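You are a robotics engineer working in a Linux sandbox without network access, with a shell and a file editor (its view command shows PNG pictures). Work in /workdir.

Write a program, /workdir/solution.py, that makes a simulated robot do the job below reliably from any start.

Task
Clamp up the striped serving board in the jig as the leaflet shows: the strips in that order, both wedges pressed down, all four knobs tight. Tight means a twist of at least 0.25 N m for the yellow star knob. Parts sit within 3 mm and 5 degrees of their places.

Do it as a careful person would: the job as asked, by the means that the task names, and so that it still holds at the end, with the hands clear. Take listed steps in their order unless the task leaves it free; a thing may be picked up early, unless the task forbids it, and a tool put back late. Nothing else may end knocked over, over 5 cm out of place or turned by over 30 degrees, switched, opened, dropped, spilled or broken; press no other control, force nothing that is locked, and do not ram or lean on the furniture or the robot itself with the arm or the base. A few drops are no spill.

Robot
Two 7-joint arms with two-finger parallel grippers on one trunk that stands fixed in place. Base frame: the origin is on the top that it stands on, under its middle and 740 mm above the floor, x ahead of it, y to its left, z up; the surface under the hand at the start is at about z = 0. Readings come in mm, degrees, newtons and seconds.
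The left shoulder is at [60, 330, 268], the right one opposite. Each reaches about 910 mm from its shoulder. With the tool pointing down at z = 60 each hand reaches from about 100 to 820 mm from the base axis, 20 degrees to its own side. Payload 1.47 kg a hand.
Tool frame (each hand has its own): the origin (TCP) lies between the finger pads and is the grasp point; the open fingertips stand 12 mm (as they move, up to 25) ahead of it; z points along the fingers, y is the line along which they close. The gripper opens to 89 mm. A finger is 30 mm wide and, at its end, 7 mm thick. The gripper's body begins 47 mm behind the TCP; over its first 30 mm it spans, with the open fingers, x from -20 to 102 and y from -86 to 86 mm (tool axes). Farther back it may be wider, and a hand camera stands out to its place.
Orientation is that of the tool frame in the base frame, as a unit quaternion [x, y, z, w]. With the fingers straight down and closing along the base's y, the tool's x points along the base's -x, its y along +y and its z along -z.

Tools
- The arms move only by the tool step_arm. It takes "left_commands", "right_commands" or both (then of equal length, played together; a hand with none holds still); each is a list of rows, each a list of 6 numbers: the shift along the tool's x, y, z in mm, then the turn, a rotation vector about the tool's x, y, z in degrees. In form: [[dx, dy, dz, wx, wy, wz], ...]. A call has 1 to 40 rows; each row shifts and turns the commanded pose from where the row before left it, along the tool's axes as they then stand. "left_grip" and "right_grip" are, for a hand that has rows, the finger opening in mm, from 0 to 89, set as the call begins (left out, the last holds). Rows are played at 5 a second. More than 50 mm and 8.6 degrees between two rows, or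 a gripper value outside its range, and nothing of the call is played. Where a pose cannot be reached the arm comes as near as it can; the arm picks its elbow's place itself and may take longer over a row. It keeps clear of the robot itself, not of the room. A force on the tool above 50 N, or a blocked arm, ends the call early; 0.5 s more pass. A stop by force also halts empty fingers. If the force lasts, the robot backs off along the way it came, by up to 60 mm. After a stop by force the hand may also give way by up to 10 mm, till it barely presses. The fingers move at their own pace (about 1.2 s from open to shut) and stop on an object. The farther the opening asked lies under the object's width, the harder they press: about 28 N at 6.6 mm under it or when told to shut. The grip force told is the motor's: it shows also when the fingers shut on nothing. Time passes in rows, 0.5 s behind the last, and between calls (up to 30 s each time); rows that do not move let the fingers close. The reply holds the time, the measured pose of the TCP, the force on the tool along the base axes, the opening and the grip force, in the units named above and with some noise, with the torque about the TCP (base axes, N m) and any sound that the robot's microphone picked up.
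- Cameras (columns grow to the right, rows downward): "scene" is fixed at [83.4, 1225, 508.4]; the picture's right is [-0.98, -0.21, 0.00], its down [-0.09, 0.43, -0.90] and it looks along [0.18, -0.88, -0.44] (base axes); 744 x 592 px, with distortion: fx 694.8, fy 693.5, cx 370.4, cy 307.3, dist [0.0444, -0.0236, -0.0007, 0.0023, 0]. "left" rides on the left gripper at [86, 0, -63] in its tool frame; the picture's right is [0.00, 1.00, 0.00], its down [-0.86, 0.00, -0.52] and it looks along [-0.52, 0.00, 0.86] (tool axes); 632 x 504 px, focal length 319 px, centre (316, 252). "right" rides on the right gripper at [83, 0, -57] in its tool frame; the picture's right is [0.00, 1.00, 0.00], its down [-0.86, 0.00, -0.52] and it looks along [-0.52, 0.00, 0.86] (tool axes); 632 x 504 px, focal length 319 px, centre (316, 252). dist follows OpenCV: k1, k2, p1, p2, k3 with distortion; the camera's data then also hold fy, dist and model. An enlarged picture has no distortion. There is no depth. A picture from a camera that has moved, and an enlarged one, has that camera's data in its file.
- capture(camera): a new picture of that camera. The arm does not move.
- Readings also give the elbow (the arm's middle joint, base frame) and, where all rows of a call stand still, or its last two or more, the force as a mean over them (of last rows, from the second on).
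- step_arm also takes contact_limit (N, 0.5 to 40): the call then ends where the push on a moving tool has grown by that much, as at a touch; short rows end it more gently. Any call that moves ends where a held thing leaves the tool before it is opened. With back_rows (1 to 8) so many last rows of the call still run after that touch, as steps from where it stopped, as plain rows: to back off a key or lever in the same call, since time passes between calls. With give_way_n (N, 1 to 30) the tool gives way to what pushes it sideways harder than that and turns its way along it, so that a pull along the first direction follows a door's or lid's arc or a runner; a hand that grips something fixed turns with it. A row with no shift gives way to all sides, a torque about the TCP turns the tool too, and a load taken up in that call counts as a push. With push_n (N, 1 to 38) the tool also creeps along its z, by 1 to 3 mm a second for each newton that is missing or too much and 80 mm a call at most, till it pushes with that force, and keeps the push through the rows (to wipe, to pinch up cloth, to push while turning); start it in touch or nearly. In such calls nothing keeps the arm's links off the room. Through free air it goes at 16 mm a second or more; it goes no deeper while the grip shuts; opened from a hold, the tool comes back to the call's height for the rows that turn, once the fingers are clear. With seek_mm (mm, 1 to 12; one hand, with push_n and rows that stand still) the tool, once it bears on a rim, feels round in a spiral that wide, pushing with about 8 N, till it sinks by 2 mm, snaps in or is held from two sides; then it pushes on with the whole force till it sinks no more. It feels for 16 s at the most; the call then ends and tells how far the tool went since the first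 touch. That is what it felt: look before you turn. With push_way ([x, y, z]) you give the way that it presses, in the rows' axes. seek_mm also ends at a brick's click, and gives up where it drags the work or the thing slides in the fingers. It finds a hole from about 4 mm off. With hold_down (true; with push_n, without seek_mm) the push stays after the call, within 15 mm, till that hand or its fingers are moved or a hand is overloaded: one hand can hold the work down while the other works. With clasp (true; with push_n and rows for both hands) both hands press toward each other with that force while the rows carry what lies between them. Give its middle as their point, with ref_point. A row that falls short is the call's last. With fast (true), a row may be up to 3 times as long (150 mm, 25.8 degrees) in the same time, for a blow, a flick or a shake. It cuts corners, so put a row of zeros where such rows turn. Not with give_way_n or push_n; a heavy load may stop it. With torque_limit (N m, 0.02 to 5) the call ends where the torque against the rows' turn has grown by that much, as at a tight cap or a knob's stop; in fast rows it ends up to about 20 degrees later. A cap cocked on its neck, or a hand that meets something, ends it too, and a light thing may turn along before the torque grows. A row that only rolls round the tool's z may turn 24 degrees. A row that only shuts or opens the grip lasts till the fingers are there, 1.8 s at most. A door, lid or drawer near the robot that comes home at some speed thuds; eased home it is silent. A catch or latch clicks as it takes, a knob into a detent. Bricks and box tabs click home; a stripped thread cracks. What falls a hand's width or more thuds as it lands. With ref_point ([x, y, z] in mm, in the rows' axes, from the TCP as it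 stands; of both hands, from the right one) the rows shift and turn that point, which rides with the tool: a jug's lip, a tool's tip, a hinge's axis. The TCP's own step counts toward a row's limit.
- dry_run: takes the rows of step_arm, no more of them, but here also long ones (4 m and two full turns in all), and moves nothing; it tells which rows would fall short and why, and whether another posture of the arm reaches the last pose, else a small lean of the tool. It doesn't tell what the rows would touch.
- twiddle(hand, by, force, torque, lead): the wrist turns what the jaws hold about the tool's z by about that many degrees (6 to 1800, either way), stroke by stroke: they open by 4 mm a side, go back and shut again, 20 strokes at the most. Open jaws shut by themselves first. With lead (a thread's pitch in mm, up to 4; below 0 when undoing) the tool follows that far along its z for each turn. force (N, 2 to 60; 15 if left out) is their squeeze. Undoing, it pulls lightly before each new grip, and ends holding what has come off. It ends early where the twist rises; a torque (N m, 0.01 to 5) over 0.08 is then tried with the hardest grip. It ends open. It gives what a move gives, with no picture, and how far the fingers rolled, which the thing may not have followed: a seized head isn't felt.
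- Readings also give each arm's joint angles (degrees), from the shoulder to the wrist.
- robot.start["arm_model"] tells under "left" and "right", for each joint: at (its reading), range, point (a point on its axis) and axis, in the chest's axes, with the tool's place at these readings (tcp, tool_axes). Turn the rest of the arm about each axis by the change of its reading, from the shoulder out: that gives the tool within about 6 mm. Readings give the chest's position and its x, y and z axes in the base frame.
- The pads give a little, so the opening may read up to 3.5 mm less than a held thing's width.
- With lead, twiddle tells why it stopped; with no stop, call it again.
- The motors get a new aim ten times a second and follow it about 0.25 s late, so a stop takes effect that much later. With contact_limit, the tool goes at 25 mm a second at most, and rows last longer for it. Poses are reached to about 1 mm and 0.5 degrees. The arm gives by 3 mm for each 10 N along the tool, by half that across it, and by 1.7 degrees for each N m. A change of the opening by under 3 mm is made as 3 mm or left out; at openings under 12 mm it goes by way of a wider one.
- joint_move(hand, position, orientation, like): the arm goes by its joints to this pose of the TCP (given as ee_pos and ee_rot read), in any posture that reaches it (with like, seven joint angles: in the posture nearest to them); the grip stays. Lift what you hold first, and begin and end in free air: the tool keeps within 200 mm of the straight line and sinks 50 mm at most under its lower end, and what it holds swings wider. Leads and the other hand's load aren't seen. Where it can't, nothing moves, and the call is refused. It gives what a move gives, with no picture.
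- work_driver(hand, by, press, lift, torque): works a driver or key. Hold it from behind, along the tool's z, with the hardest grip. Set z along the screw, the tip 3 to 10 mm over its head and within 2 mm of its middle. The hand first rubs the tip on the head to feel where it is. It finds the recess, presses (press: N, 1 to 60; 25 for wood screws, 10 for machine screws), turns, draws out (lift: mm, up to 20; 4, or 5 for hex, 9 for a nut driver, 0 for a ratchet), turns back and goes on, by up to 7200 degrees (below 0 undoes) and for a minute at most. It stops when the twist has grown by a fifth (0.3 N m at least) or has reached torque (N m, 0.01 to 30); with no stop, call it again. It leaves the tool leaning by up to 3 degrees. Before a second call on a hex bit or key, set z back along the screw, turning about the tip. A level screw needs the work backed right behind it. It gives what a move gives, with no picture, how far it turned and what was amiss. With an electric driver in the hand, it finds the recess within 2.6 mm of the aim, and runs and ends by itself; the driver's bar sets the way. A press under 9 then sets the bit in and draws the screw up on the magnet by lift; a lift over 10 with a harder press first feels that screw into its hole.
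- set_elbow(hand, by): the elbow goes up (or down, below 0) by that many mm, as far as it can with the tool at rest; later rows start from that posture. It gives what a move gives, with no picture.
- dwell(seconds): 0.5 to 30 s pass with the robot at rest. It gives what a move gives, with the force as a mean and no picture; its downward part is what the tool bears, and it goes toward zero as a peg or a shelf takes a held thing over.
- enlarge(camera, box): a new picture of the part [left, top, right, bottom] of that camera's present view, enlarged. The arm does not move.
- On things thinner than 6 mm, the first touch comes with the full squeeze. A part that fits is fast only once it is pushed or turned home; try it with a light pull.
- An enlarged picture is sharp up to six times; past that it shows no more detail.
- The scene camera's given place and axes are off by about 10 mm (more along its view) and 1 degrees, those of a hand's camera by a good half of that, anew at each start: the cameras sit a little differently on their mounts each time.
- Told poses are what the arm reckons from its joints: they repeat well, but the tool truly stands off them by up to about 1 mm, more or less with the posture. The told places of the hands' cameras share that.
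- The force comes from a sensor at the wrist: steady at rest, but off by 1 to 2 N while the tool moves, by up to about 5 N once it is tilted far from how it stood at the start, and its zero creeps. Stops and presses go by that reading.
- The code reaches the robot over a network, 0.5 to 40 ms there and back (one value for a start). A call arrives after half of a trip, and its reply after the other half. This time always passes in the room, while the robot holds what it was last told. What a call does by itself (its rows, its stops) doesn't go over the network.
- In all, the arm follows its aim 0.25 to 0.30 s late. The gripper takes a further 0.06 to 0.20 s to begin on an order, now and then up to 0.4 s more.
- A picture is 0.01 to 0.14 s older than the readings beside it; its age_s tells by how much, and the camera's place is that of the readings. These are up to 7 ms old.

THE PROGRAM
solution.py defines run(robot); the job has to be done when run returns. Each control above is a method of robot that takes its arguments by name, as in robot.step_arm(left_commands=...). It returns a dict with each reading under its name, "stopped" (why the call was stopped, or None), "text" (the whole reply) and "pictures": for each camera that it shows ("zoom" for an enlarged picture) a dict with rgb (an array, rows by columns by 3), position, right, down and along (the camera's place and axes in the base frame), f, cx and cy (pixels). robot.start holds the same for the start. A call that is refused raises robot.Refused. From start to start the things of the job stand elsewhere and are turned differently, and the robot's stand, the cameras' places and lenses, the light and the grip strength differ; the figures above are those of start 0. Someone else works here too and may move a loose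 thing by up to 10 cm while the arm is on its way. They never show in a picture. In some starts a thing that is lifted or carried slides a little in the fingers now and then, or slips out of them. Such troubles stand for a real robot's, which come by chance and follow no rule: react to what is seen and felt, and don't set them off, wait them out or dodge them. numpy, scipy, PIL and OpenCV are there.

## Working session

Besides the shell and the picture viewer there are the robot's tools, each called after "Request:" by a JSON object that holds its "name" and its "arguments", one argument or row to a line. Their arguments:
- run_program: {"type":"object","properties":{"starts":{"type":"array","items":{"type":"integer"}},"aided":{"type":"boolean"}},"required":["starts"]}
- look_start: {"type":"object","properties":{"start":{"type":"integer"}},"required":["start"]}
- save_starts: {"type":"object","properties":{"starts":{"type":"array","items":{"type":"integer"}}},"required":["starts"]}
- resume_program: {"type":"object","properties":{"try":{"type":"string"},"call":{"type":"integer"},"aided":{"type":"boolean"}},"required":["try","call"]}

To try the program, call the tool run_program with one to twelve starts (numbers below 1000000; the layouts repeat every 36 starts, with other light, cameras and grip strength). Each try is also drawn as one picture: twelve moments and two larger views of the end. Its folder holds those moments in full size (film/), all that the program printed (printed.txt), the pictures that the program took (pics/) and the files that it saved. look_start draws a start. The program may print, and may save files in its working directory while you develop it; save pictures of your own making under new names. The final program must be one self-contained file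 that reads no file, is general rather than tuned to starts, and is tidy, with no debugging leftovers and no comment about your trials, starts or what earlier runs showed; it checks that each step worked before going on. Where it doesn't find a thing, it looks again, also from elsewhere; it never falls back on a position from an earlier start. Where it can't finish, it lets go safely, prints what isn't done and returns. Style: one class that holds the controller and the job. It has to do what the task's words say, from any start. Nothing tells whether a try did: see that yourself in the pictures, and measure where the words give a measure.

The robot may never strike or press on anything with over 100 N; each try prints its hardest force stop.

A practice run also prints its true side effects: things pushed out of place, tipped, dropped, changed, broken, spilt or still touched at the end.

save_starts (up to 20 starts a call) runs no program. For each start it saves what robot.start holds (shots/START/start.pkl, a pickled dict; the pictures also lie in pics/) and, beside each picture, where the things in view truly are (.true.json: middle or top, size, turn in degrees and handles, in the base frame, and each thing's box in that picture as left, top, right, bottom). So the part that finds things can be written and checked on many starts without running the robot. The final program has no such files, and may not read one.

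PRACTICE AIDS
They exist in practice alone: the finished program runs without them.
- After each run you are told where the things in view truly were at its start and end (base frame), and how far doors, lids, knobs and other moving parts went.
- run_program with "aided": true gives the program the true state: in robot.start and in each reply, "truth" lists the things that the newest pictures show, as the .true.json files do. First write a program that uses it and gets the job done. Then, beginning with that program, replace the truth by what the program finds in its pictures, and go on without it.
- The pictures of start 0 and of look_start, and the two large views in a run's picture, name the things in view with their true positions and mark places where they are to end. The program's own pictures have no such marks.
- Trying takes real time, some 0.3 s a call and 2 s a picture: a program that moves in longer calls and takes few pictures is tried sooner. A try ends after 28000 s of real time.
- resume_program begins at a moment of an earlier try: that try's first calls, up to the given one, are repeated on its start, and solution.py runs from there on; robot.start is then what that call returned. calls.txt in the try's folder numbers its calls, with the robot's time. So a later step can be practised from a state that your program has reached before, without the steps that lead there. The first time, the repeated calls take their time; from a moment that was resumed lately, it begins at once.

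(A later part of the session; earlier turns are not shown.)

```bash
cd /workdir; cat src/a_geometry.py src/b_robot.py src/c_things.py
```

```text
"""Clamp up a striped serving board in its jig with two arms and their hand cameras.

Lengths are in mm, angles in degrees; a pose is a 4 x 4 matrix.
"""
from itertools import product
from types import SimpleNamespace as Record

import cv2
import numpy as np
from scipy.optimize import least_squares
from scipy.spatial import ConvexHull
from scipy.spatial.transform import Rotation

HANDS = ("left", "right")
inv = np.linalg.inv
norm = np.linalg.norm


# ---------------------------------------------------------------- poses and boxes

def pose(rot, pos):
    rot = np.asarray(rot, float)
    out = np.zeros(rot.shape[:-2] + (4, 4))
    out[..., :3, :3], out[..., :3, 3], out[..., 3, 3] = rot, pos, 1
    return out


def shift(x=0.0, y=0.0, z=0.0):
    return pose(np.eye(3), (x, y, z))


def turn(x=0.0, y=0.0, z=0.0):
    return pose(Rotation.from_rotvec((x, y, z), degrees=True).as_matrix(), 0)


def twist(six):
    """The pose for a shift and a rotation vector."""
    return shift(*six[:3]) @ turn(*six[3:])


def untwist(frame):
    return np.r_[frame[:3, 3], Rotation.from_matrix(frame[:3, :3]).as_rotvec(degrees=True)]


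def moved(frame, points):
    return np.asarray(points, float) @ frame[:3, :3].T + frame[:3, 3]


def raised(frames, height):
    return shift(z=height) @ frames


def withdrawn(tools, distance):
    """Tool poses moved along their pads, as nearly upward as that can be."""
    across = tools[..., :3, 1]
    way = (0, 0, 1) - across * across[..., 2:]
    out = tools.copy()
    out[..., :3, 3] += distance * way / np.maximum(norm(way, axis=-1, keepdims=True), 1e-6)
    return out


def apart(frame, other):
    """The distance and the angle between two poses."""
    change = untwist(inv(frame) @ other)
    return norm(change[:3]), norm(change[3:])


def downward(yaw=0.0, tilt=0.0):
    """Fingers down, the camera's side toward yaw; a tilt swings the fingers to that side."""
    return turn(z=yaw) @ turn(x=180) @ turn(y=tilt)


def block(x, y, z):
    """A box from its three ranges: the pose of its middle and its half sizes."""
    ranges = np.array([x, y, z], float)
    return shift(*ranges.mean(1)), np.ptp(ranges, axis=1) / 2


def post(x, y, radius, z):
    """An upright cylinder as four boxes that make an octagon."""
    middle, half = block((-radius, radius), (-0.42 * radius, 0.42 * radius), z)
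    return [(shift(x, y) @ turn(z=a) @ middle, half) for a in (0, 45, 90, 135)]


def carried(frame, boxes):
    return [(frame @ middle, half) for middle, half in boxes]


def grown(boxes, margin):
    return [(middle, half + margin) for middle, half in boxes]


def cube(half):
    return block(*[(-half, half)] * 3)


def corners(box):
    return moved(box[0], np.array(list(product((-1, 1), repeat=3))) * box[1])


def clearance(frames, body, obstacles):
    """For each frame, how far the body's boxes stay from the obstacles (separating axes)."""
    frames = np.reshape(frames, (-1, 4, 4))
    least = np.full(len(frames), 50.0)
    if not (len(frames) and obstacles):
        return least
    here, a = frames[:, None] @ np.array([b[0] for b in body]), np.array([b[1] for b in body])
    there, b = inv(np.array([o[0] for o in obstacles])), np.array([o[1] for o in obstacles])
    offset = (here[..., 3] @ there[:, :3].reshape(-1, 4).T).reshape(len(frames), len(a), -1, 3)
    near = np.maximum(abs(offset) - b, 0) ** 2 @ np.ones(3) < (norm(a, axis=1)[:, None] + 50) ** 2
    n, i, k = np.nonzero(near)
    rot, offset = there[k, :3, :3] @ here[n, i, :3, :3], offset[n, i, k]
    own, other = rot.transpose(0, 2, 1), np.broadcast_to(np.eye(3), rot.shape)
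    crossed = np.cross(own[:, :, None], other[:, None]).reshape(-1, 9, 3)
    axes = np.concatenate([own, other, crossed], 1)
    gap = (abs(axes @ offset[..., None]) - abs(axes @ rot) @ a[i, :, None]
           - abs(axes) @ b[k, :, None])[..., 0]
    length = norm(axes, axis=2)
    gap = np.where(length > 0.05, gap / np.maximum(length, 0.05), -np.inf)
    np.minimum.at(least, n, gap.max(1, initial=-np.inf))
    return least


# ---------------------------------------------------------------- the robot

SELF_MARGIN = 20  # the room that the robot keeps between a hand and its other parts


def other_hand(hand):
    return HANDS[hand == HANDS[0]]


def fingertip(opening):
    """How far the fingertips stand ahead of the TCP; the fingers swing on 55 mm links."""
    return np.sqrt(55 ** 2 - (opening / 2 - 9) ** 2) - 30


def hand_boxes(opening):
    """Finger plates, their ribs and hinges, then knuckles, body, camera and wrist."""
    tip, pad, knuckle = fingertip(opening), opening / 2, 54 + 0.36 * opening
    fingers = [block((-wide, wide), (side * pad, side * (pad + thick)), (tip - far, tip - near))
               for wide, thick, near, far in ((15, 7.2, 0, 40), (10, 13.3, 8, 40), (15, 22, 40, 60))
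               for side in (-1, 1)]
    return fingers + [block((-15, 15), (-knuckle, knuckle), (-72, -35)),
                      block((-35, 35), (-53, 53), (-150, -47)),
                      block((-60, 75), (-20, 20), (-135, -80)),
                      block((66, 108), (-20, 20), (-95, -50)),
                      block((-42, 42), (-42, 42), (-290, -150))]


def stand_boxes(shoulders, margin):
    """The mast between the arms, and their columns with a margin."""
    boxes = post(0, 0, 47, (0, 50)) + [block((-120, 50), (-26, 26), (50, 118))]
    boxes += carried(shift(z=100) @ turn(y=-18), [block((-22, 22), (-22, 22), (0, 900))])
    for x, y, z in shoulders:
        boxes += post(x, y, 64, (0, 12)) + post(x + 4, y, 45 + margin, (12, z + 50))
        boxes += post(x + 18, y, 44 + margin, (20, 100))
    return boxes


def forward(arm, joints):
    """Tool poses, joint points and joint axes for many postures."""
    angles = np.radians(np.atleast_2d(joints) - arm.at)[..., None, None]
    skew = np.cross(np.eye(3), arm.axis[:, None])
    rot = np.eye(3) + np.sin(angles) * skew + (1 - np.cos(angles)) * (skew @ skew)
    links = pose(rot, arm.point - (rot @ arm.point[..., None])[..., 0])
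    for k in range(1, 7):
        links[:, k] = links[:, k - 1] @ links[:, k]
    rot = links[..., :3, :3]
    return (links[:, 6] @ arm.tool, (rot @ arm.point[..., None])[..., 0] + links[..., :3, 3],
            (rot @ arm.axis[..., None])[..., 0])


def tool_error(arm, joints, zeros):
    """How the tool stands off its told pose when the joints' zeros are off by these angles."""
    told, true = forward(arm, [joints, joints + zeros])[0]
    return inv(told) @ true


def link_spots(arm, joints):
    """Poses along the upper arm, the forearm and the wrist, for many postures."""
    points = forward(arm, joints)[1]
    spots = [points[:, a] + share * (points[:, b] - points[:, a])
             for a, b, shares in ((1, 2, (0.35, 0.7, 1)), (3, 4, (0, 0.25, 0.5, 0.75, 1)),
                                  (5, 6, (1,))) for share in shares]
    return pose(np.tile(np.eye(3), (len(points), len(spots), 1, 1)), np.stack(spots, 1))


def arm_boxes(arm, joints, margin):
    """An arm's links and its shoulder, which bulges to one side, with a margin."""
    x, y, z = arm.point[0]
    bulge = -65 * np.sign(y) * forward(arm, joints)[2][0, 1]
    return ([(spot, cube(48 + margin)[1]) for spot in link_spots(arm, joints)[0]]
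            + [box for dx, dy, _ in (0 * bulge, bulge)
               for box in post(x + dx, y + dy, 55 + margin, (z - 60 - margin, z + 160))])


def natural_posture(arm, goals):
    """A first guess with the elbow up, the arm facing the wrist and the hand turned as asked."""
    wrist = goals[:, :3, 3] - 247 * goals[:, :3, 2] - arm.point[0]
    joints = np.tile([0.0, -10, 0, 120, 0, 60, 0], (len(goals), 1))
    joints[:, 0] = np.degrees(np.arctan2(wrist[:, 1], wrist[:, 0])) * arm.axis[0, 2]
    tool, _, axes = forward(arm, joints)
    rest = tool[:, :3, :3].transpose(0, 2, 1) @ goals[:, :3, :3]
    roll = np.arctan2(rest[:, 1, 0] - rest[:, 0, 1], rest[:, 0, 0] + rest[:, 1, 1])
    joints[:, 6] = np.degrees(roll) * np.sign((axes[:, 6] * tool[:, :3, 2]).sum(1))
    return joints


def inverse(arm, goals, seeds=None):
    """Postures for many tool poses, and what each costs (infinite if out of reach)."""
    goals = np.reshape(goals, (-1, 4, 4))
    joints = natural_posture(arm, goals) if seeds is None else np.zeros((len(goals), 7)) + seeds
    low, high = arm.range[:, 0] + 4, arm.range[:, 1] - 4
    for step in range(45):
        joints = np.clip(joints, low, high)
        tool, points, axes = forward(arm, joints)
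        swing = Rotation.from_matrix(goals[:, :3, :3] @ tool[:, :3, :3].transpose(0, 2, 1))
        miss = np.c_[goals[:, :3, 3] - tool[:, :3, 3], 200 * swing.as_rotvec()]
        jac = np.concatenate([np.cross(axes, tool[:, None, :3, 3] - points), 200 * axes], 2)
        jac *= np.where((joints == low) | (joints == high), 0.1, 1)[..., None]
        cramped = np.maximum(joints - high + 25, 0) + np.minimum(joints - low - 25, 0)
        wish = -np.radians(0.4 * cramped + joints * [0, 0, 0.25, 0, 0.05, 0, 0]) * (step < 36)
        rest = miss - np.einsum("njk,nj->nk", jac, wish)
        pull = np.linalg.solve(jac.transpose(0, 2, 1) @ jac + 40 * np.eye(6), rest[..., None])
        change = np.degrees(wish + (jac @ pull)[..., 0])
        joints = joints + change / np.maximum(abs(change).max(1, keepdims=True) / 20, 1)
    stretch = norm(points[:, 4] - points[:, 0], axis=1)
    cost = (((cramped / 25) ** 2).sum(1) + (joints[:, 2] / 90) ** 2 + (joints[:, 4] / 150) ** 2
            + np.maximum(1 - abs(joints[:, 5]) / 20, 0) + np.maximum(stretch - 600, 0) / 30
            + np.maximum(abs(joints[:, [3, 6]]) - (172, 165), 0).sum(1) / 3)
    good = (norm(miss, axis=1) < 1) & (stretch < 642) & (points[:, 3, 2] > 200)
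    return np.clip(joints, low, high), np.where(good, cost, np.inf)


# ---------------------------------------------------------------- the jig and the parts

# The jig's frame lies on the table under its middle, with y toward the fixed fence.
FLOOR, FENCE, BOARD, STUD_TOP, PITCH = 28.0, 93.0, 53.0, 79.0, 1.25
SCREWS = np.array([(x, y, 50.5) for x in (-135, 0, 135) for y in (-108, 108)])
STUDS = [(x, y) for x in (-96, 96) for y in (-108, 108)]
GUIDES = (-50, 50)
JIG = ([block((-150, 150), (-123, 123), (0, FLOOR))]
       + [block((-150, 150), (s * FENCE, s * 123), (FLOOR, 50.5)) for s in (-1, 1)]
       + [block((s * 128, s * 140), (-FENCE, FENCE), (FLOOR, 38)) for s in (-1, 1)]
       + [block((x - 18, x + 18), (-FENCE, -79), (FLOOR, 58)) for x in GUIDES]
       + [block((x - 4, x + 4), (y - 4, y + 4), (50, STUD_TOP)) for x, y in STUDS])
TABLE = block((-1200, 1200), (-1200, 1200), (-500, 0))
# The hands keep off what lies past the table's ends, as seen from the jig, and past its far edge.
BEYOND = ([block((150, 1200), (s * 720, s * 1200), (0, 320)) for s in (-1, 1)]
          + [block((820, 1200), (-1200, 1200), (0, 900))])


def ring(radii, angles, z):
    angles = np.radians(angles)
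    return np.c_[radii * np.cos(angles), radii * np.sin(angles), np.full(len(angles), z)]


def knob_solids():
    """The hub and five lobes, one of them along y."""
    spread = np.arange(-36, 37, 12)
    radii = 18.2 + 1.6 * np.cos(np.radians(5 * spread))
    solids = [np.vstack([ring(10.5, np.arange(0, 360, 30), z) for z in (-11, -3)])]
    for lobe in range(90, 450, 72):
        levels = [ring(radii * share, lobe + spread, z)
                  for share, z in ((1, -3), (1, 9), (0.9, 11))]
        solids.append(np.vstack(levels + [(0, 0, -3), (0, 0, 11)]))
    return solids


def stack_planes(solids):
    """The planes of several convex solids, repeated to one length."""
    longest = max(map(len, solids))
    return np.array([np.resize(planes, (longest, 4)) for planes in solids])


def edge_samples(solids):
    """Points along the solids' edges with the edge's way and the normals of its two faces."""
    hulls, rows = [ConvexHull(solid) for solid in solids], []
    for hull in hulls:
        for face, (corner, neighbours) in enumerate(zip(hull.simplices, hull.neighbors)):
            for k, other in enumerate(neighbours):
                first, second = hull.equations[[face, other], :3]
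                if other < face or first @ second > 0.999:
                    continue
                start, end = hull.points[np.delete(corner, k)]
                length = norm(end - start)
                count = max(1, round(length / (6 if length > 100 else 3)))
                rows += [(start + (end - start) * (i + 0.5) / count, (end - start) / length,
                          first, second) for i in range(count)]
    planes = stack_planes([np.unique(hull.equations.round(4), axis=0) for hull in hulls])
    rows = np.array(rows)
    outside = rows[:, 0] + 0.3 * (rows[:, 2] + rows[:, 3])
    buried = (np.einsum("skj,nj->nsk", planes[..., :3], outside) + planes[..., 3] < 0).all(2).any(1)
    return rows[~buried], planes


def grasps(sections, holds, boxes):
    """Tool poses round each section (its frame closes along y), with widths and costs.

    A hold tells how far the pads stand aside, how far their tips pass the middle, and its cost.
    """
    rows, ways = [], list(product(range(0, 360, 15), holds, (0, 180)))
    for section, width, cost in sections:
        frames = np.array([section @ turn(y=angle) @ downward(camera)
                           @ shift(aside, 0, depth - fingertip(width))
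                           for angle, (aside, depth, _), camera in ways])
        free = clearance(frames, hand_boxes(width + 8), boxes) > 1
        rows += [(frame, width, cost + hold[2])
                 for frame, (_, hold, _), good in zip(frames, ways, free) if good]
    return Record(**{name: np.array([row[k] for row in rows])
                     for k, name in enumerate(("frame", "width", "cost"))})


def landing_grasps(grips, landing, twins):
    """Which of the grasps can set their part down on the table in this landing."""
    tools = landing @ np.array(twins)[:, None] @ grips.frame
    good = tools[..., 2, 2] < -0.56
    for width in np.unique(grips.width):
        points = np.vstack([corners(box) for box in hand_boxes(width + 7)])
        lowest = (tools[..., 2, :3] @ points.T).min(-1) + tools[..., 2, 3]
        good &= (lowest > 1.5) | (grips.width != width)
    return good.any(0)


def part_kind(name, colour, count, boxes, rests, twins, sections, solids=None, holds=None,
              landings=None):
    """Rests are the ways it can lie, the usual one first, and landings the ways to let it go.

    Twins are the turns that leave it the same.
    """
    solids = solids or [corners(box) for box in boxes]
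    holds = holds or [(0, depth, (6 - depth) / 8) for depth in (6, 2, -2, -6)]
    points = np.vstack(solids)
    edges, planes = edge_samples(solids)
    rests, landings = ([raised(way, -moved(way, points)[:, 2].min()) for way in ways]
                       for ways in (rests, landings or rests))
    return Record(name=name, colour=colour, count=count, boxes=boxes, points=points, edges=edges,
                  planes=planes, twins=twins, grasps=grasps(sections, holds, boxes), rests=rests,
                  landings=landings, size=np.ptp(points, axis=0), long=np.ptp(points[:, 0]) > 200)


def bar_kind(name, colour, count, length, width, height):
    box = shift(), np.array([length, width, height]) / 2
    sections = [(shift(x) @ turn(x=roll), across, abs(x) / 90)
                for x in (0, -45, 45, -80, 80) for roll, across in ((0, width), (90, height))]
    return part_kind(name, colour, count, [box], [shift(), turn(x=90)],
                     [shift(), turn(z=180), turn(x=180), turn(y=180)], sections)


CHERRY = bar_kind("cherry strip", "cherry", 2, 250, 24, 25)
NARROW = bar_kind("narrow maple strip", "maple", 2, 250, 14, 25)
WALNUT = bar_kind("walnut strip", "walnut", 2, 250, 18, 25)
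WIDE = bar_kind("wide maple strip", "maple", 1, 250, 28, 25)
OAK = bar_kind("oak bar", "oak", 2, 248, 28, 18)
PRESSURE_BAR = part_kind(
    "pressure bar", "green", 1,
    [block((-125, 125), (-10, 10), (-12, 12)), block((-22.5, 22.5), (-7, 7), (12, 32))],
    [shift(), turn(x=90)], [shift(), turn(z=180)],
    [(shift(z=23), 14, 0)] + [(shift(x) @ turn(x=roll), across, 1) for x in (-60, 60)
                              for roll, across in ((0, 20), (90, 24))])
WEDGE = part_kind(
    "wedge", "red", 2,
    [block((-12, 12), (-11.5, 11.5), (0, 30)), block((-12, 12), (-7.3, 11.5), (-30, 0))],
    [turn(x=82), turn(x=-90), turn(x=180), turn(y=90), turn(y=-90), shift()], [shift()],
    [(shift(0, 3, z) @ turn(z=90), 24, cost) for z, cost in ((14, 0), (20, 0.3), (0, 0.3))]
    + [(shift(0, 3, 0) @ turn(x=90), 60, 1)],
    [np.array([(x, y, z) for x in (-12, 12)
               for y, z in ((11.5, 30), (11.5, -30), (-3.1, -30), (-11.5, 30))])],
    landings=[turn(x=82), turn(x=90) @ turn(z=25), turn(x=90) @ turn(z=-25), turn(x=180),
              turn(x=-90), turn(y=90), turn(y=-90)])
KNOB = part_kind(
    "knob", "yellow", 4, post(0, 0, 18, (-3, 11)) + post(0, 0, 10.5, (-11, -3)),
    [turn(x=a) for a in (0, 90, -90, 180, 50, -50)], [turn(z=a) for a in range(0, 360, 72)],
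    [(shift(z=3) @ turn(z=a + skew), 35.5 + skew / 18, skew / 5)
     for a in range(0, 360, 72) for skew in (0, 18)], knob_solids(),
    [(aside, depth, abs(aside) / 3 + (9 - depth) / 3) for aside in (0, -9, 9) for depth in (9, 5, 2)],
    [turn(x=a) for a in (0, 15, -15, 105, -105, 180)])
STAND = part_kind("wedge stand", "oak", 1, [block((-50, 50), (-22, 22), (-15, 15))],
                  [shift()], [shift(), turn(z=180)], [])
PARTS = (CHERRY, NARROW, WALNUT, WIDE, OAK, PRESSURE_BAR, WEDGE, KNOB)
KINDS = PARTS + (STAND,)
STRIPS = (CHERRY, NARROW, WALNUT, WIDE, WALNUT, NARROW, CHERRY)


def lies_as(kind, frame, rest):
    """Whether a part lies on the table in this rest."""
    return any((abs((frame @ twin - rest)[2]) < (0.1, 0.1, 0.1, 4)).all() for twin in kind.twins)
```

```bash
cd /workdir; cat src/d_views.py src/e_parts.py src/f_plans.py
```

```text
# ---------------------------------------------------------------- pictures

# Shades of each material: log red/green, log blue/green and log brightness, against the table's.
PALETTE = {
    "cherry": [(0.45, -0.34, 0.5), (0.46, -0.37, -0.3), (0.30, -0.14, 0.7)],
    "walnut": [(0.35, -0.19, 0.0), (0.34, -0.20, -0.7), (0.24, -0.09, 0.2)],
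    "maple": [(0.02, -0.13, 1.05), (0.06, -0.16, 0.5), (0.07, -0.18, 0.0), (-0.07, -0.08, 1.15)],
    "oak": [(0.16, -0.27, 0.8), (0.19, -0.34, -0.1), (0.11, -0.14, 0.9)],
    "green": [(-0.31, -0.27, 0.6), (-0.27, -0.31, -0.2), (-0.24, -0.12, 0.7)],
    "red": [(0.76, -0.14, 0.1), (0.79, -0.17, -0.7), (0.58, -0.07, 0.3)],
    "yellow": [(0.18, -0.90, 0.7), (0.2, -0.85, 0.0), (0.08, -0.58, 0.9)],
    "ground": [(0, 0, -0.8), (0, 0, -0.2), (0, 0, 0.3), (-0.05, 0.01, 0.8), (-0.06, 0.05, 1.2),
               (0.04, -0.06, -0.2), (-0.23, 0.24, 0.4), (-0.2, 0.22, -0.4)]}
FAMILIES = (("cherry", "walnut"), ("maple", "oak"), ("green",), ("red",), ("yellow",))


def make_view(picture, tool, mount, opening):
    """A hand camera's picture with its place, and how like each material its pixels look."""
    rgb = np.asarray(picture["rgb"], np.uint8)
    logs = np.log(cv2.GaussianBlur(rgb.astype(np.float32), (0, 0), 0.8) + 8)
    shade = np.dstack([logs[..., ::2] - logs[..., 1:2], logs[..., 1]])
    upper = shade[:2 * len(shade) // 3:4, ::4].reshape(-1, 3)
    grey = upper[(abs(upper - (0.06, -0.08, 4.35)) < (0.2, 0.2, 0.9)).all(1)]
    if len(grey):
        grey = grey[grey[:, 2] <= np.percentile(grey[:, 2], 70)]
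    table = np.median(grey, axis=0) if len(grey) else np.float32((0.06, -0.08, 4.35))
    shade -= table
    red, blue, level = (np.ascontiguousarray(plane) for plane in shade.transpose(2, 0, 1))
    squares = {colour: np.min([(red - r) ** 2 + (blue - b) ** 2 + ((level - l) / 7) ** 2
                             for r, b, l in shades], 0) for colour, shades in PALETTE.items()}
    odds = {colour: 1 / (square + 0.002) ** 3 for colour, square in squares.items()}
    odds["maple"] += odds["ground"] * 9 * (logs[..., 1] > np.log(250))
    total = sum(odds.values()) / 255
    like = {family: sum(odds[colour] for colour in family) for family in FAMILIES}
    like = {key: (value / total).astype(np.uint8) for key, value in {**like, **odds}.items()}
    return Record(rgb=rgb, like=like, blue=blue - red, table=np.exp(table[2]) - 8, tool=tool,
                  opening=opening, camera=tool @ mount, focal=picture["f"],
                  centre=np.array([picture["cx"], picture["cy"]]) - 0.5)


def project(view, points):
    local = moved(inv(view.camera), points)
    return local[..., :2] / np.maximum(local[..., 2:], 1) * view.focal + view.centre


def onto(view, pixels, z):
    """Where the pixels' rays meet the level z."""
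    flat = (np.asarray(pixels, float) - view.centre) / view.focal
    rays = flat @ view.camera[:3, :2].T + view.camera[:3, 2]
    eye = view.camera[:3, 3]
    return eye + rays * (z - eye[2]) / np.minimum(rays[..., 2:], -0.01)


def sample(image, pixels):
    """The image at a table of pixel positions."""
    return cv2.remap(image, np.float32(pixels), None, cv2.INTER_LINEAR).astype(np.float32)


def within(view, pixels, margin=2):
    return ((pixels > margin) & (pixels < np.array(view.blue.shape[::-1]) - 1 - margin)).all(-1)


def grid(xs, ys, z):
    return np.stack(np.broadcast_arrays(xs[None, :], ys[:, None], z), -1)


def box_planes(boxes):
    normals = np.array([np.vstack([frame[:3, :3].T, -frame[:3, :3].T]) for frame, _ in boxes])
    middles = np.array([frame[:3, 3] for frame, _ in boxes])
    halves = np.array([np.tile(half, 2) for _, half in boxes])
    return np.dstack([normals, -np.einsum("bkj,bj->bk", normals, middles) - halves])


def hidden(eye, points, planes):
    """Which points have one of the convex solids between them and the eye."""
    start = planes[..., :3] @ eye + planes[..., 3]
    end = np.einsum("skj,nj->nsk", planes[..., :3], points) + planes[..., 3]
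    share = start / np.where(abs(start - end) < 1e-9, 1e-9, start - end)
    enter = np.where(end < start, share, 0).max(2)
    leave = np.where(end >= start, share, 1).min(2)
    return (np.maximum(enter, 0) < np.minimum(leave, 1)).any(1)


def own_hand(view):
    """The fingers and knuckles, a little enlarged, that stand in a hand camera's view."""
    return grown(carried(view.tool, hand_boxes(view.opening)[:7]), 2)


def paint_over(image, view, boxes, value):
    """Fills the image with a value wherever the view shows one of the boxes."""
    for box in grown(boxes, 2):
        if (moved(inv(view.camera), corners(box))[:, 2] > 10).all():
            cv2.fillConvexPoly(image, cv2.convexHull(np.int32(project(view, corners(box)).round())),
                               value)


def best_match(chart, xs, ys, reach, shape, yaws=(0, 180)):
    """How well and where a shape best matches a chart; it gives its inside and its surround."""
    cell = xs[1] - xs[0]
    steps = np.arange(-reach, reach + 1, cell)
    matches = []
    for yaw in np.arange(*yaws, 100 * cell / reach):
        x, y, _ = moved(turn(z=-yaw), grid(steps, steps, 0.0)).transpose(2, 0, 1)
        inside, surround = shape(x, abs(y))
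        weights = np.float32(inside / inside.sum() - surround / surround.sum())
        _, score, _, (column, row) = cv2.minMaxLoc(cv2.matchTemplate(chart, weights, cv2.TM_CCORR))
        matches.append((score, shift(xs[column] + reach, ys[row] + reach) @ turn(z=yaw)))
    return max(matches, key=lambda match: match[0])


# ---------------------------------------------------------------- seeing the jig

def outline_jig(views, middle, reach, cell):
    """The jig's frame, to about a cell, from where its blue fences and rails lie."""
    def fences(x, y):
        inside = (abs(x) < 150) & (y < 123) & ((y > FENCE) | (abs(abs(x) - 133.5) < 6.5))
        return inside, ~inside

    xs, ys = (np.arange(m - r, m + r, cell) for m, r in zip(middle, reach))
    votes = seen = 0
    for view in views:
        pixels = project(view, grid(xs, ys, 46.0))
        votes = votes + sample(np.float32(view.blue > 0.3), pixels)
        seen = seen + within(view, pixels)
    score, frame = best_match(np.float32(votes / np.maximum(seen, 1)), xs, ys, 200, fences)
    return frame if score > 0.35 else None


def guides_side(views, jig):
    """Positive if the wedge guides show on the side where the frame has them."""
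    spots = np.array([[(x + dx, side * -y, 56) for x in GUIDES for dx in (-15.5, 15.5)
                       for y in (82, 85, 88)] for side in (1, -1)])
    blue = sum(sample(np.clip(view.blue, 0, 0.4), project(view, moved(jig, spots)))
               for view in views)
    return blue[0].mean() - blue[1].mean()


def find_screws(view, jig, slack, covers=()):
    """The numbers and pixels of those of the fences' screw heads that the view shows."""
    steps = np.arange(-slack - 9, slack + 9.1, 0.5)
    radius = norm(grid(steps, steps, 0.0), axis=2)
    core = radius[2 * slack:-2 * slack, 2 * slack:-2 * slack]
    head = (core > 4).astype(np.float32)
    planes = box_planes(own_hand(view) + list(covers))
    numbers, pixels = [], []
    for number, screw in enumerate(SCREWS):
        rim = moved(jig, screw + ring(7.0, np.arange(0, 360, 60), 0.5))
        if (not within(view, project(view, rim)).all()
                or hidden(view.camera[:3, 3], rim, planes).any()):
            continue
        patch = sample(view.blue, project(view, moved(jig, screw + grid(steps, steps, 0.0))))
        match = cv2.matchTemplate(patch, head, cv2.TM_CCOEFF_NORMED)
        _, score, _, (column, row) = cv2.minMaxLoc(match)
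        if score > 0.6 and 0 < min(column, row) and max(column, row) < len(match) - 1:
            offsets = grid(steps[18:-18], steps[18:-18], 0.0)
            near = norm(offsets - offsets[row, column], axis=2) < 3
            offset = np.average(offsets[near], 0, np.maximum(match[near] - 0.8 * score, 0))
            numbers.append(number)
            pixels.append(project(view, moved(jig, screw + offset)))
    return numbers, np.reshape(pixels, (-1, 2))


def fit_screws(views, jig, slack, covers=(), arm=None):
    """The jig's frame and how many screws agree with it.

    If an arm is given, its camera's mount and its joints' zeros are put right as well.
    """
    found = [find_screws(view, jig, slack, covers) for view in views]

    def misses(change):
        frame = jig @ shift(*change[:2]) @ turn(z=change[2])
        out = []
        for view, (numbers, pixels) in zip(views, found):
            if arm:
                view.tool = view.told @ tool_error(arm, view.joints, change[9:])
                view.camera = view.tool @ arm.mount @ twist(change[3:9])
            out.append((project(view, moved(frame, SCREWS[numbers])) - pixels).ravel())
        return np.concatenate(out + [change / doubts])

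    doubts = np.repeat((30, 10, 20, 2, 0.4), (2, 1, 3, 3, 7))[:None if arm else 3]
    change = least_squares(misses, 0 * doubts, loss="soft_l1", f_scale=0.4).x
    change = least_squares(misses, change, loss="cauchy", f_scale=0.6).x
    agreed = (norm(misses(change)[:-len(change)].reshape(-1, 2), axis=1) < 1.5).sum()
    if arm:
        arm.mount, arm.zeros = arm.mount @ twist(change[3:9]), change[9:]
    return jig @ shift(*change[:2]) @ turn(z=change[2]), agreed


def find_leaflet(views, jig):
    """The middle of the foot of the white leaflet that stands behind the jig, if it shows."""
    def foot(x, y):
        return (x > 0) & (x < 20) & (y < 210), (abs(x) < 20) & (y < 240) & ((x < 0) | (y > 220))

    xs, ys = np.arange(260, 960, 4.0), np.arange(-480, 480, 4.0) + jig[1, 3]
    points, white, seen = grid(xs, ys, 0.0), 0.3, 1
    for view in views:
        screen = np.ones(view.blue.shape, np.uint8)
        paint_over(screen, view, own_hand(view) + carried(jig, JIG), 0)
        shown = sample(screen, project(view, points))
        bright = sample(view.rgb, project(view, points)).min(2) > 1.5 * view.table
        white, seen = white + shown * bright, seen + shown
    score, frame = best_match(np.float32(white / seen), xs, ys, 248, foot, (-25, 25))
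    return frame if score > 0.25 else None


def leaflet_boxes(foot, width=440):
    """The room that a leaflet takes up as it leans back from its foot."""
    return carried(foot @ shift(-6) @ turn(y=24), [block((0, 200), (-width / 2, width / 2), (0, 305))])


# ---------------------------------------------------------------- seeing the parts

# How far a part may be off its guessed pose: shifts and turns in the base's axes.
LYING, ASLANT = (15, 15, 0.3, 0.2, 0.2, 10), (15, 15, 14, 8, 8, 10)


def family(kind):
    return next(group for group in FAMILIES if kind.colour in group)


def silhouette(kind, frame, view, planes):
    """The outline's points that the view shows, their outward normals, and their share of all."""
    eye = moved(inv(frame), view.camera[:3, 3])
    points, way, first, second = kind.edges.transpose(1, 0, 2)
    sight = eye - points
    rim = (first * sight).sum(1) * (second * sight).sum(1) < 0
    points, normals = points[rim], np.cross(way[rim], sight[rim])
    normals *= np.sign((normals * (first + second)[rim]).sum(1))[:, None]
    normals /= norm(normals, axis=1)[:, None] + 1e-9
    if len(kind.planes) > 1:
        beside = points + 0.5 * normals
        outer = ~hidden(eye, 2 * beside - eye, kind.planes)
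        points, normals = points[outer], normals[outer]
    points, normals = moved(frame, points), normals @ frame[:3, :3].T
    shown = within(view, project(view, points), 5)
    sight = view.camera[:3, 3] - points
    beside = points + normals + 2 * sight / norm(sight, axis=1)[:, None]
    shown[shown] = ~hidden(view.camera[:3, 3], beside[shown], planes)
    return points[shown], normals[shown], shown.sum() / max(len(shown), 1)


def find_edges(kind, view, points, normals, reach):
    """For each outline point: how far out the picture has the edge, how clear, and mm a pixel."""
    pixel = moved(inv(view.camera), points)[:, 2:] / view.focal
    steps = np.linspace(-1, 1, 33)
    offsets = steps * np.maximum(reach, 3 * pixel)
    stride = np.maximum(pixel, reach / 16)

    def profile(image, strides):
        along = (offsets + strides * stride)[..., None] * normals[:, None]
        return sample(image, project(view, points[:, None] + along))

    like = view.like[family(kind)]
    drop = (np.maximum(profile(like, -1), profile(like, -2.5))
            - np.minimum(profile(like, 2.5), profile(like, 4))) / 255
    inner, outer = profile(view.rgb, -0.7), profile(view.rgb, 0.7)
    change = norm(inner - outer, axis=2) / ((inner + outer).mean(2) + 120)
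    strength = np.clip(drop, 0.02, 0.6) * change * np.exp(-steps ** 2 / 2)
    best = strength.argmax(1)
    weight = np.maximum(strength - 0.7 * strength.max(1, keepdims=True), 0) + 1e-12
    weight *= abs(np.arange(len(steps)) - best[:, None]) <= 4
    clear = np.clip(4 * drop[np.arange(len(best)), best] - 0.4, 0, 1)
    return np.average(offsets, 1, weight), clear, pixel[:, 0]


def fit_part(kind, frame, views, covers, reach, play=LYING):
    """Draws a part's outline onto the edges in the views; play is how far it may be off.

    Its score is high if edges pin it down every way, its agreement if none speak against it.
    """
    planes = [box_planes(own_hand(view) + covers) for view in views]
    total, stiffness, glare = np.zeros(6), 1 / np.array(play, float) ** 2, 0.3
    for span in [s for s in (14, 9, 6, 4, 2.5) if s <= reach] + [1.5, 1.5]:
        rows = []
        for view, screen in zip(views, planes):
            points, normals, _ = silhouette(kind, frame, view, screen)
            if len(points) > 3:
                lever = np.radians(np.cross(points - frame[:3, 3], normals))
                rows.append((np.c_[normals, lever], *find_edges(kind, view, points, normals, span)))
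        if not rows:
            return Record(kind=kind, frame=frame, score=0.0, agreement=0.0)
        slopes, offset, clear, pixel = (np.concatenate(column) for column in zip(*rows))
        left = offset - glare * pixel
        for width in (1, 0.4, 0.2):
            weight = clear / (1 + (left / np.maximum(width * span, 0.7 * pixel)) ** 2) / pixel ** 2
            step = np.linalg.solve(slopes.T * weight @ slopes + np.diag(stiffness),
                                   slopes.T * weight @ (offset - glare * pixel) - stiffness * total)
            glare = np.clip(np.median((offset - slopes @ step) / pixel), -0.3, 0.9)
            left = offset - glare * pixel - slopes @ step
        total += step
        frame = pose((turn(*step[3:]) @ frame)[:3, :3], frame[:3, 3] + step[:3])
    agree = clear * np.exp(-(left / (pixel + (0.25 if len(views) == 1 else 0.7))) ** 2 / 2)
    flat = slopes[:, :2]
    shown, agreed = flat.T @ flat + np.eye(2), flat.T * agree @ flat
    score, agreement = (np.sqrt(abs(np.linalg.eigvals(inv(shown) @ found)).min() * agree.mean())
                        for found in (agreed, agreed + np.eye(2)))
    return Record(kind=kind, frame=frame, score=score, agreement=agreement)


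def face_pixels(kind, frame, view, covers):
    """Pixels a little inside a part's outline."""
    points, normals, _ = silhouette(kind, frame, view, box_planes(own_hand(view) + covers))
    return project(view, points - 5 * normals)


def resemblance(kind, frame, views, covers):
    """How well a part's inside matches its kind, 0 to 1: its shade, and holes in oak bars only."""
    shades, holes = [], []
    for view in views:
        pixels = face_pixels(kind, frame, view, covers)[None]
        if pixels.size:
            shades.append(sample(view.like[kind.colour], pixels).mean() / 255)
        if kind in (OAK, WIDE) and abs(frame[2, 2]) > 0.8:
            top = np.sign(frame[2, 2]) * kind.size[2] / 2
            for end in (-1, 1):
                spots = moved(frame, [(end * x, 0, top) for x in (108, 96, 119)])
                pixels = project(view, spots)
                if within(view, pixels).all() and not hidden(
                        view.camera[:3, 3], spots, box_planes(own_hand(view) + covers)).any():
                    hole, *wood = sample(view.rgb, pixels[None])[0].mean(1)
                    holes.append((hole < 0.75 * min(wood)) == (kind is OAK))
    return float(np.mean(holes or shades or [0]))


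def sharpest_step(frame, view):
    """The sharpest change of shade along a bar's top, clear of the fingers; high if it ends early."""
    points = moved(frame, [(x, 0, 0) for x in range(-96, 97, 2)]) + (0, 0, 10)
    pixels = project(view, points)
    shown = (within(view, pixels, 5) & (abs(moved(inv(view.tool), points)[:, 0]) > 28)
             & ~hidden(view.camera[:3, 3], points, box_planes(own_hand(view))))
    shades = np.log(sample(cv2.GaussianBlur(view.rgb, (0, 0), 1), pixels[None])[0] + 20)
    shades -= 0.8 * shades.mean(1, keepdims=True)  # a shadow's edge is to count for little
    return (norm(shades[2:] - shades[:-2], axis=1) * (shown[2:] & shown[:-2])).max()


def blobs(view, group, covers):
    """Outlines of the patches of a colour family that no cover accounts for."""
    mask = np.uint8(view.like[group] > 127)
    paint_over(mask, view, covers, 0)
    mask = cv2.morphologyEx(mask, cv2.MORPH_OPEN, np.ones((5, 5), np.uint8))
    return [line[:, 0] for line in cv2.findContours(mask, cv2.RETR_EXTERNAL, cv2.CHAIN_APPROX_NONE)[0]]


def distinct(kind, frames):
    kept = []
    for frame in frames:
        if all(abs(frame - other @ twin).max() > 0.1 for other in kept for twin in kind.twins):
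            kept.append(frame)
    return kept


def guesses(kind, view, outline):
    """Frames in which a part of this kind, lying on the table, could make the outline."""
    frames = []
    for rest in kind.rests:
        size = np.ptp(moved(rest, kind.points), axis=0)
        middle, sides, yaw = cv2.minAreaRect(np.float32(onto(view, outline, size[2] / 2)[:, :2]))
        if not 0.55 * size[:2].max() < max(sides) < 2.3 * size[:2].max() or min(sides) < 8:
            continue
        for quarter in range(4):
            spare = (np.roll(sides, quarter) - size[:2]) / 2
            turned = shift(*middle) @ turn(z=yaw + 90 * quarter)
            if not kind.long:
                frames.append(turned @ rest)
            elif (sides[0] > sides[1]) == (quarter % 2 == 0):
                ways = [(-s, s) if abs(s) > limit else (0,) for s, limit in zip(spare, (10, 14))]
                frames += [turned @ shift(x, y) @ rest for x, y in product(*ways)]
    return distinct(kind, frames)


def heap_guesses(kind, view, spot, reach, covers):
    """Frames near a spot, the likeliest first, for a part that may lie aslant or on other things."""
    like = view.like[family(kind)].copy()
    paint_over(like, view, covers, 100)
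    found = []
    for rest, level in product(kind.rests, (0, 25, 52)):
        length, width, height = np.ptp(moved(rest, kind.points), axis=0) / 2
        width = min(width, 14) if kind.long else width
        span = int(np.hypot(length, width)) + 20

        def footprint(x, y):
            beyond = np.maximum(abs(x) - length, y - width)
            return beyond < 0, (beyond > 5) & (beyond < 17)

        xs, ys = (np.arange(m - reach - span, m + reach + span, 3.0) for m in spot[:2])
        chart = sample(like, project(view, grid(xs, ys, level + height))) / 255
        score, frame = best_match(chart, xs, ys, span, footprint)
        turns = (product((0, 180), (0, -10, 10) if level else (0,)) if kind.long
                 else product(range(0, 360, 45), (0,)))
        found += [(score, raised(frame, level) @ turn(z=yaw) @ turn(y=pitch) @ rest)
                  for yaw, pitch in turns if score > 0.4]
    return distinct(kind, [frame for _, frame in sorted(found, key=lambda pair: -pair[0])])


def best_fit(choices, views, covers, play=LYING):
    """The best of several (kind, frame) guesses after fitting.

    Usual rests are a little favoured, and so are frames that neither float nor sink into things.
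    """
    fits = [fit_part(kind, frame, views, covers, 14, play) for kind, frame in choices]
    for fit in fits:
        fit.rank = fit.score
        if fit.score > 0.3:
            fit.rank += (0.25 * resemblance(fit.kind, fit.frame, views, covers)
                         + 0.1 * lies_as(fit.kind, fit.frame, fit.kind.rests[0]))
        if play is ASLANT:
            fit.rank -= min(abs(clearance(fit.frame, fit.kind.boxes, covers + [TABLE])[0]), 8) / 40
    return max(fits, key=lambda fit: fit.rank, default=Record(score=0.0))


# ---------------------------------------------------------------- choosing poses and ways

STILL = [0.0] * 6
UP, OUTWARD = [np.array([0.0, 0.0, 1.0])], list(ring(0.92, range(0, 360, 45), 0.4))


def rows_along(frames, step, angle):
    """Rows for step_arm that lead straight from each frame to the next."""
    rows = []
    for start, end in zip(frames, frames[1:]):
        change = untwist(inv(start) @ end)
        count = int(max(norm(change[:3]) / step, norm(change[3:]) / angle)) + 1
        share = change / count
        rows += [np.r_[share[:3] @ turn(*share[3:] * k)[:3, :3], share[3:]].tolist()
                 for k in range(count)]
    return rows


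def cheapest(plans):
    return min(plans, key=lambda plan: plan.cost)


def reach_costs(arm, tools, obstacles):
    """What each tool pose costs the arm, with its forearm clear of the obstacles."""
    joints, costs = inverse(arm, tools)
    good = np.isfinite(costs)
    if good.any():
        spots = link_spots(arm, joints[good])[:, 4:]
        room = clearance(spots, [cube(42)], obstacles).reshape(len(spots), -1).min(1)
        costs[good] += np.where(room > 0, np.maximum(1 - room / 30, 0), np.inf)
    return costs


def grasp_costs(arm, kind, frame, obstacles, costs, spare):
    """Adds to the costs of a kind's grasps those of coming down to it, or leaving it, at frame."""
    tools = frame @ kind.grasps.frame
    tilt = np.degrees(np.arccos(np.clip(-tools[:, 2, 2], -1, 1)))
    costs = np.where(tilt < 56, costs + (tilt / 35) ** 2, np.inf)
    for width in np.unique(kind.grasps.width):
        some = np.flatnonzero(np.isfinite(costs) & (kind.grasps.width == width))
        shut = clearance(tools[some], hand_boxes(width), obstacles)
        low, near, high = (clearance(withdrawn(tools[some], height), hand_boxes(width + spare),
                                     obstacles) for height in (0, 8, 55))
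        free = (np.minimum(shut, low) > 1.5) & (high > 4)
        costs[some] += np.where(free, np.maximum(1 - near / 10, 0), np.inf)
    for height in (0, 70):
        some = np.flatnonzero(np.isfinite(costs))
        if len(some):
            costs[some] += reach_costs(arm, withdrawn(tools[some], height), obstacles) / 2
    return costs


def sweep(first, last):
    """The postures on the joints' straight way, a few degrees apart."""
    return np.linspace(first, last, int(abs(last - first).max() / 3) + 2)


def exits(arm, frame, joints, body, obstacles, way):
    """Poses that the hand gets to freely on a straight way from a frame, with their postures."""
    lengths = np.arange(0, max(440 - frame[2, 3], 1) if way[2] == 1 else 250, 15)
    frames = np.array([shift(*length * way) @ frame for length in lengths])
    postures, costs = inverse(arm, frames, joints)
    postures[0], costs[0] = joints, 0
    room = clearance(frames, body, obstacles)
    free = np.logical_and.accumulate((room > min(room[0] - 1, 2)) & np.isfinite(costs))
    steps = {k for k in (0, 2, 4, 7, 11, 16, 22, free.sum() - 1) if way[2] < 1 <= k or way[2] == 1}
    return [Record(frame=frames[k], joints=postures[k], length=lengths[k], room=room[k])
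            for k in sorted(steps) if k < free.sum()]


def outlooks(mount, middle, distances):
    """Tool poses whose camera has this point a little above its picture's centre, with costs."""
    frames, costs = [], []
    for yaw, tilt, (rank, distance) in product(range(0, 360, 30), (20, 5, 35, 50, -10),
                                               enumerate(distances)):
        frame = downward(yaw, tilt)
        frame[:3, 3] = middle - moved(frame @ mount, (0, -0.12 * distance, distance))
        frames.append(frame)
        costs.append(abs(tilt - 20) / 25 + rank)
    return np.array(frames), np.array(costs)
```

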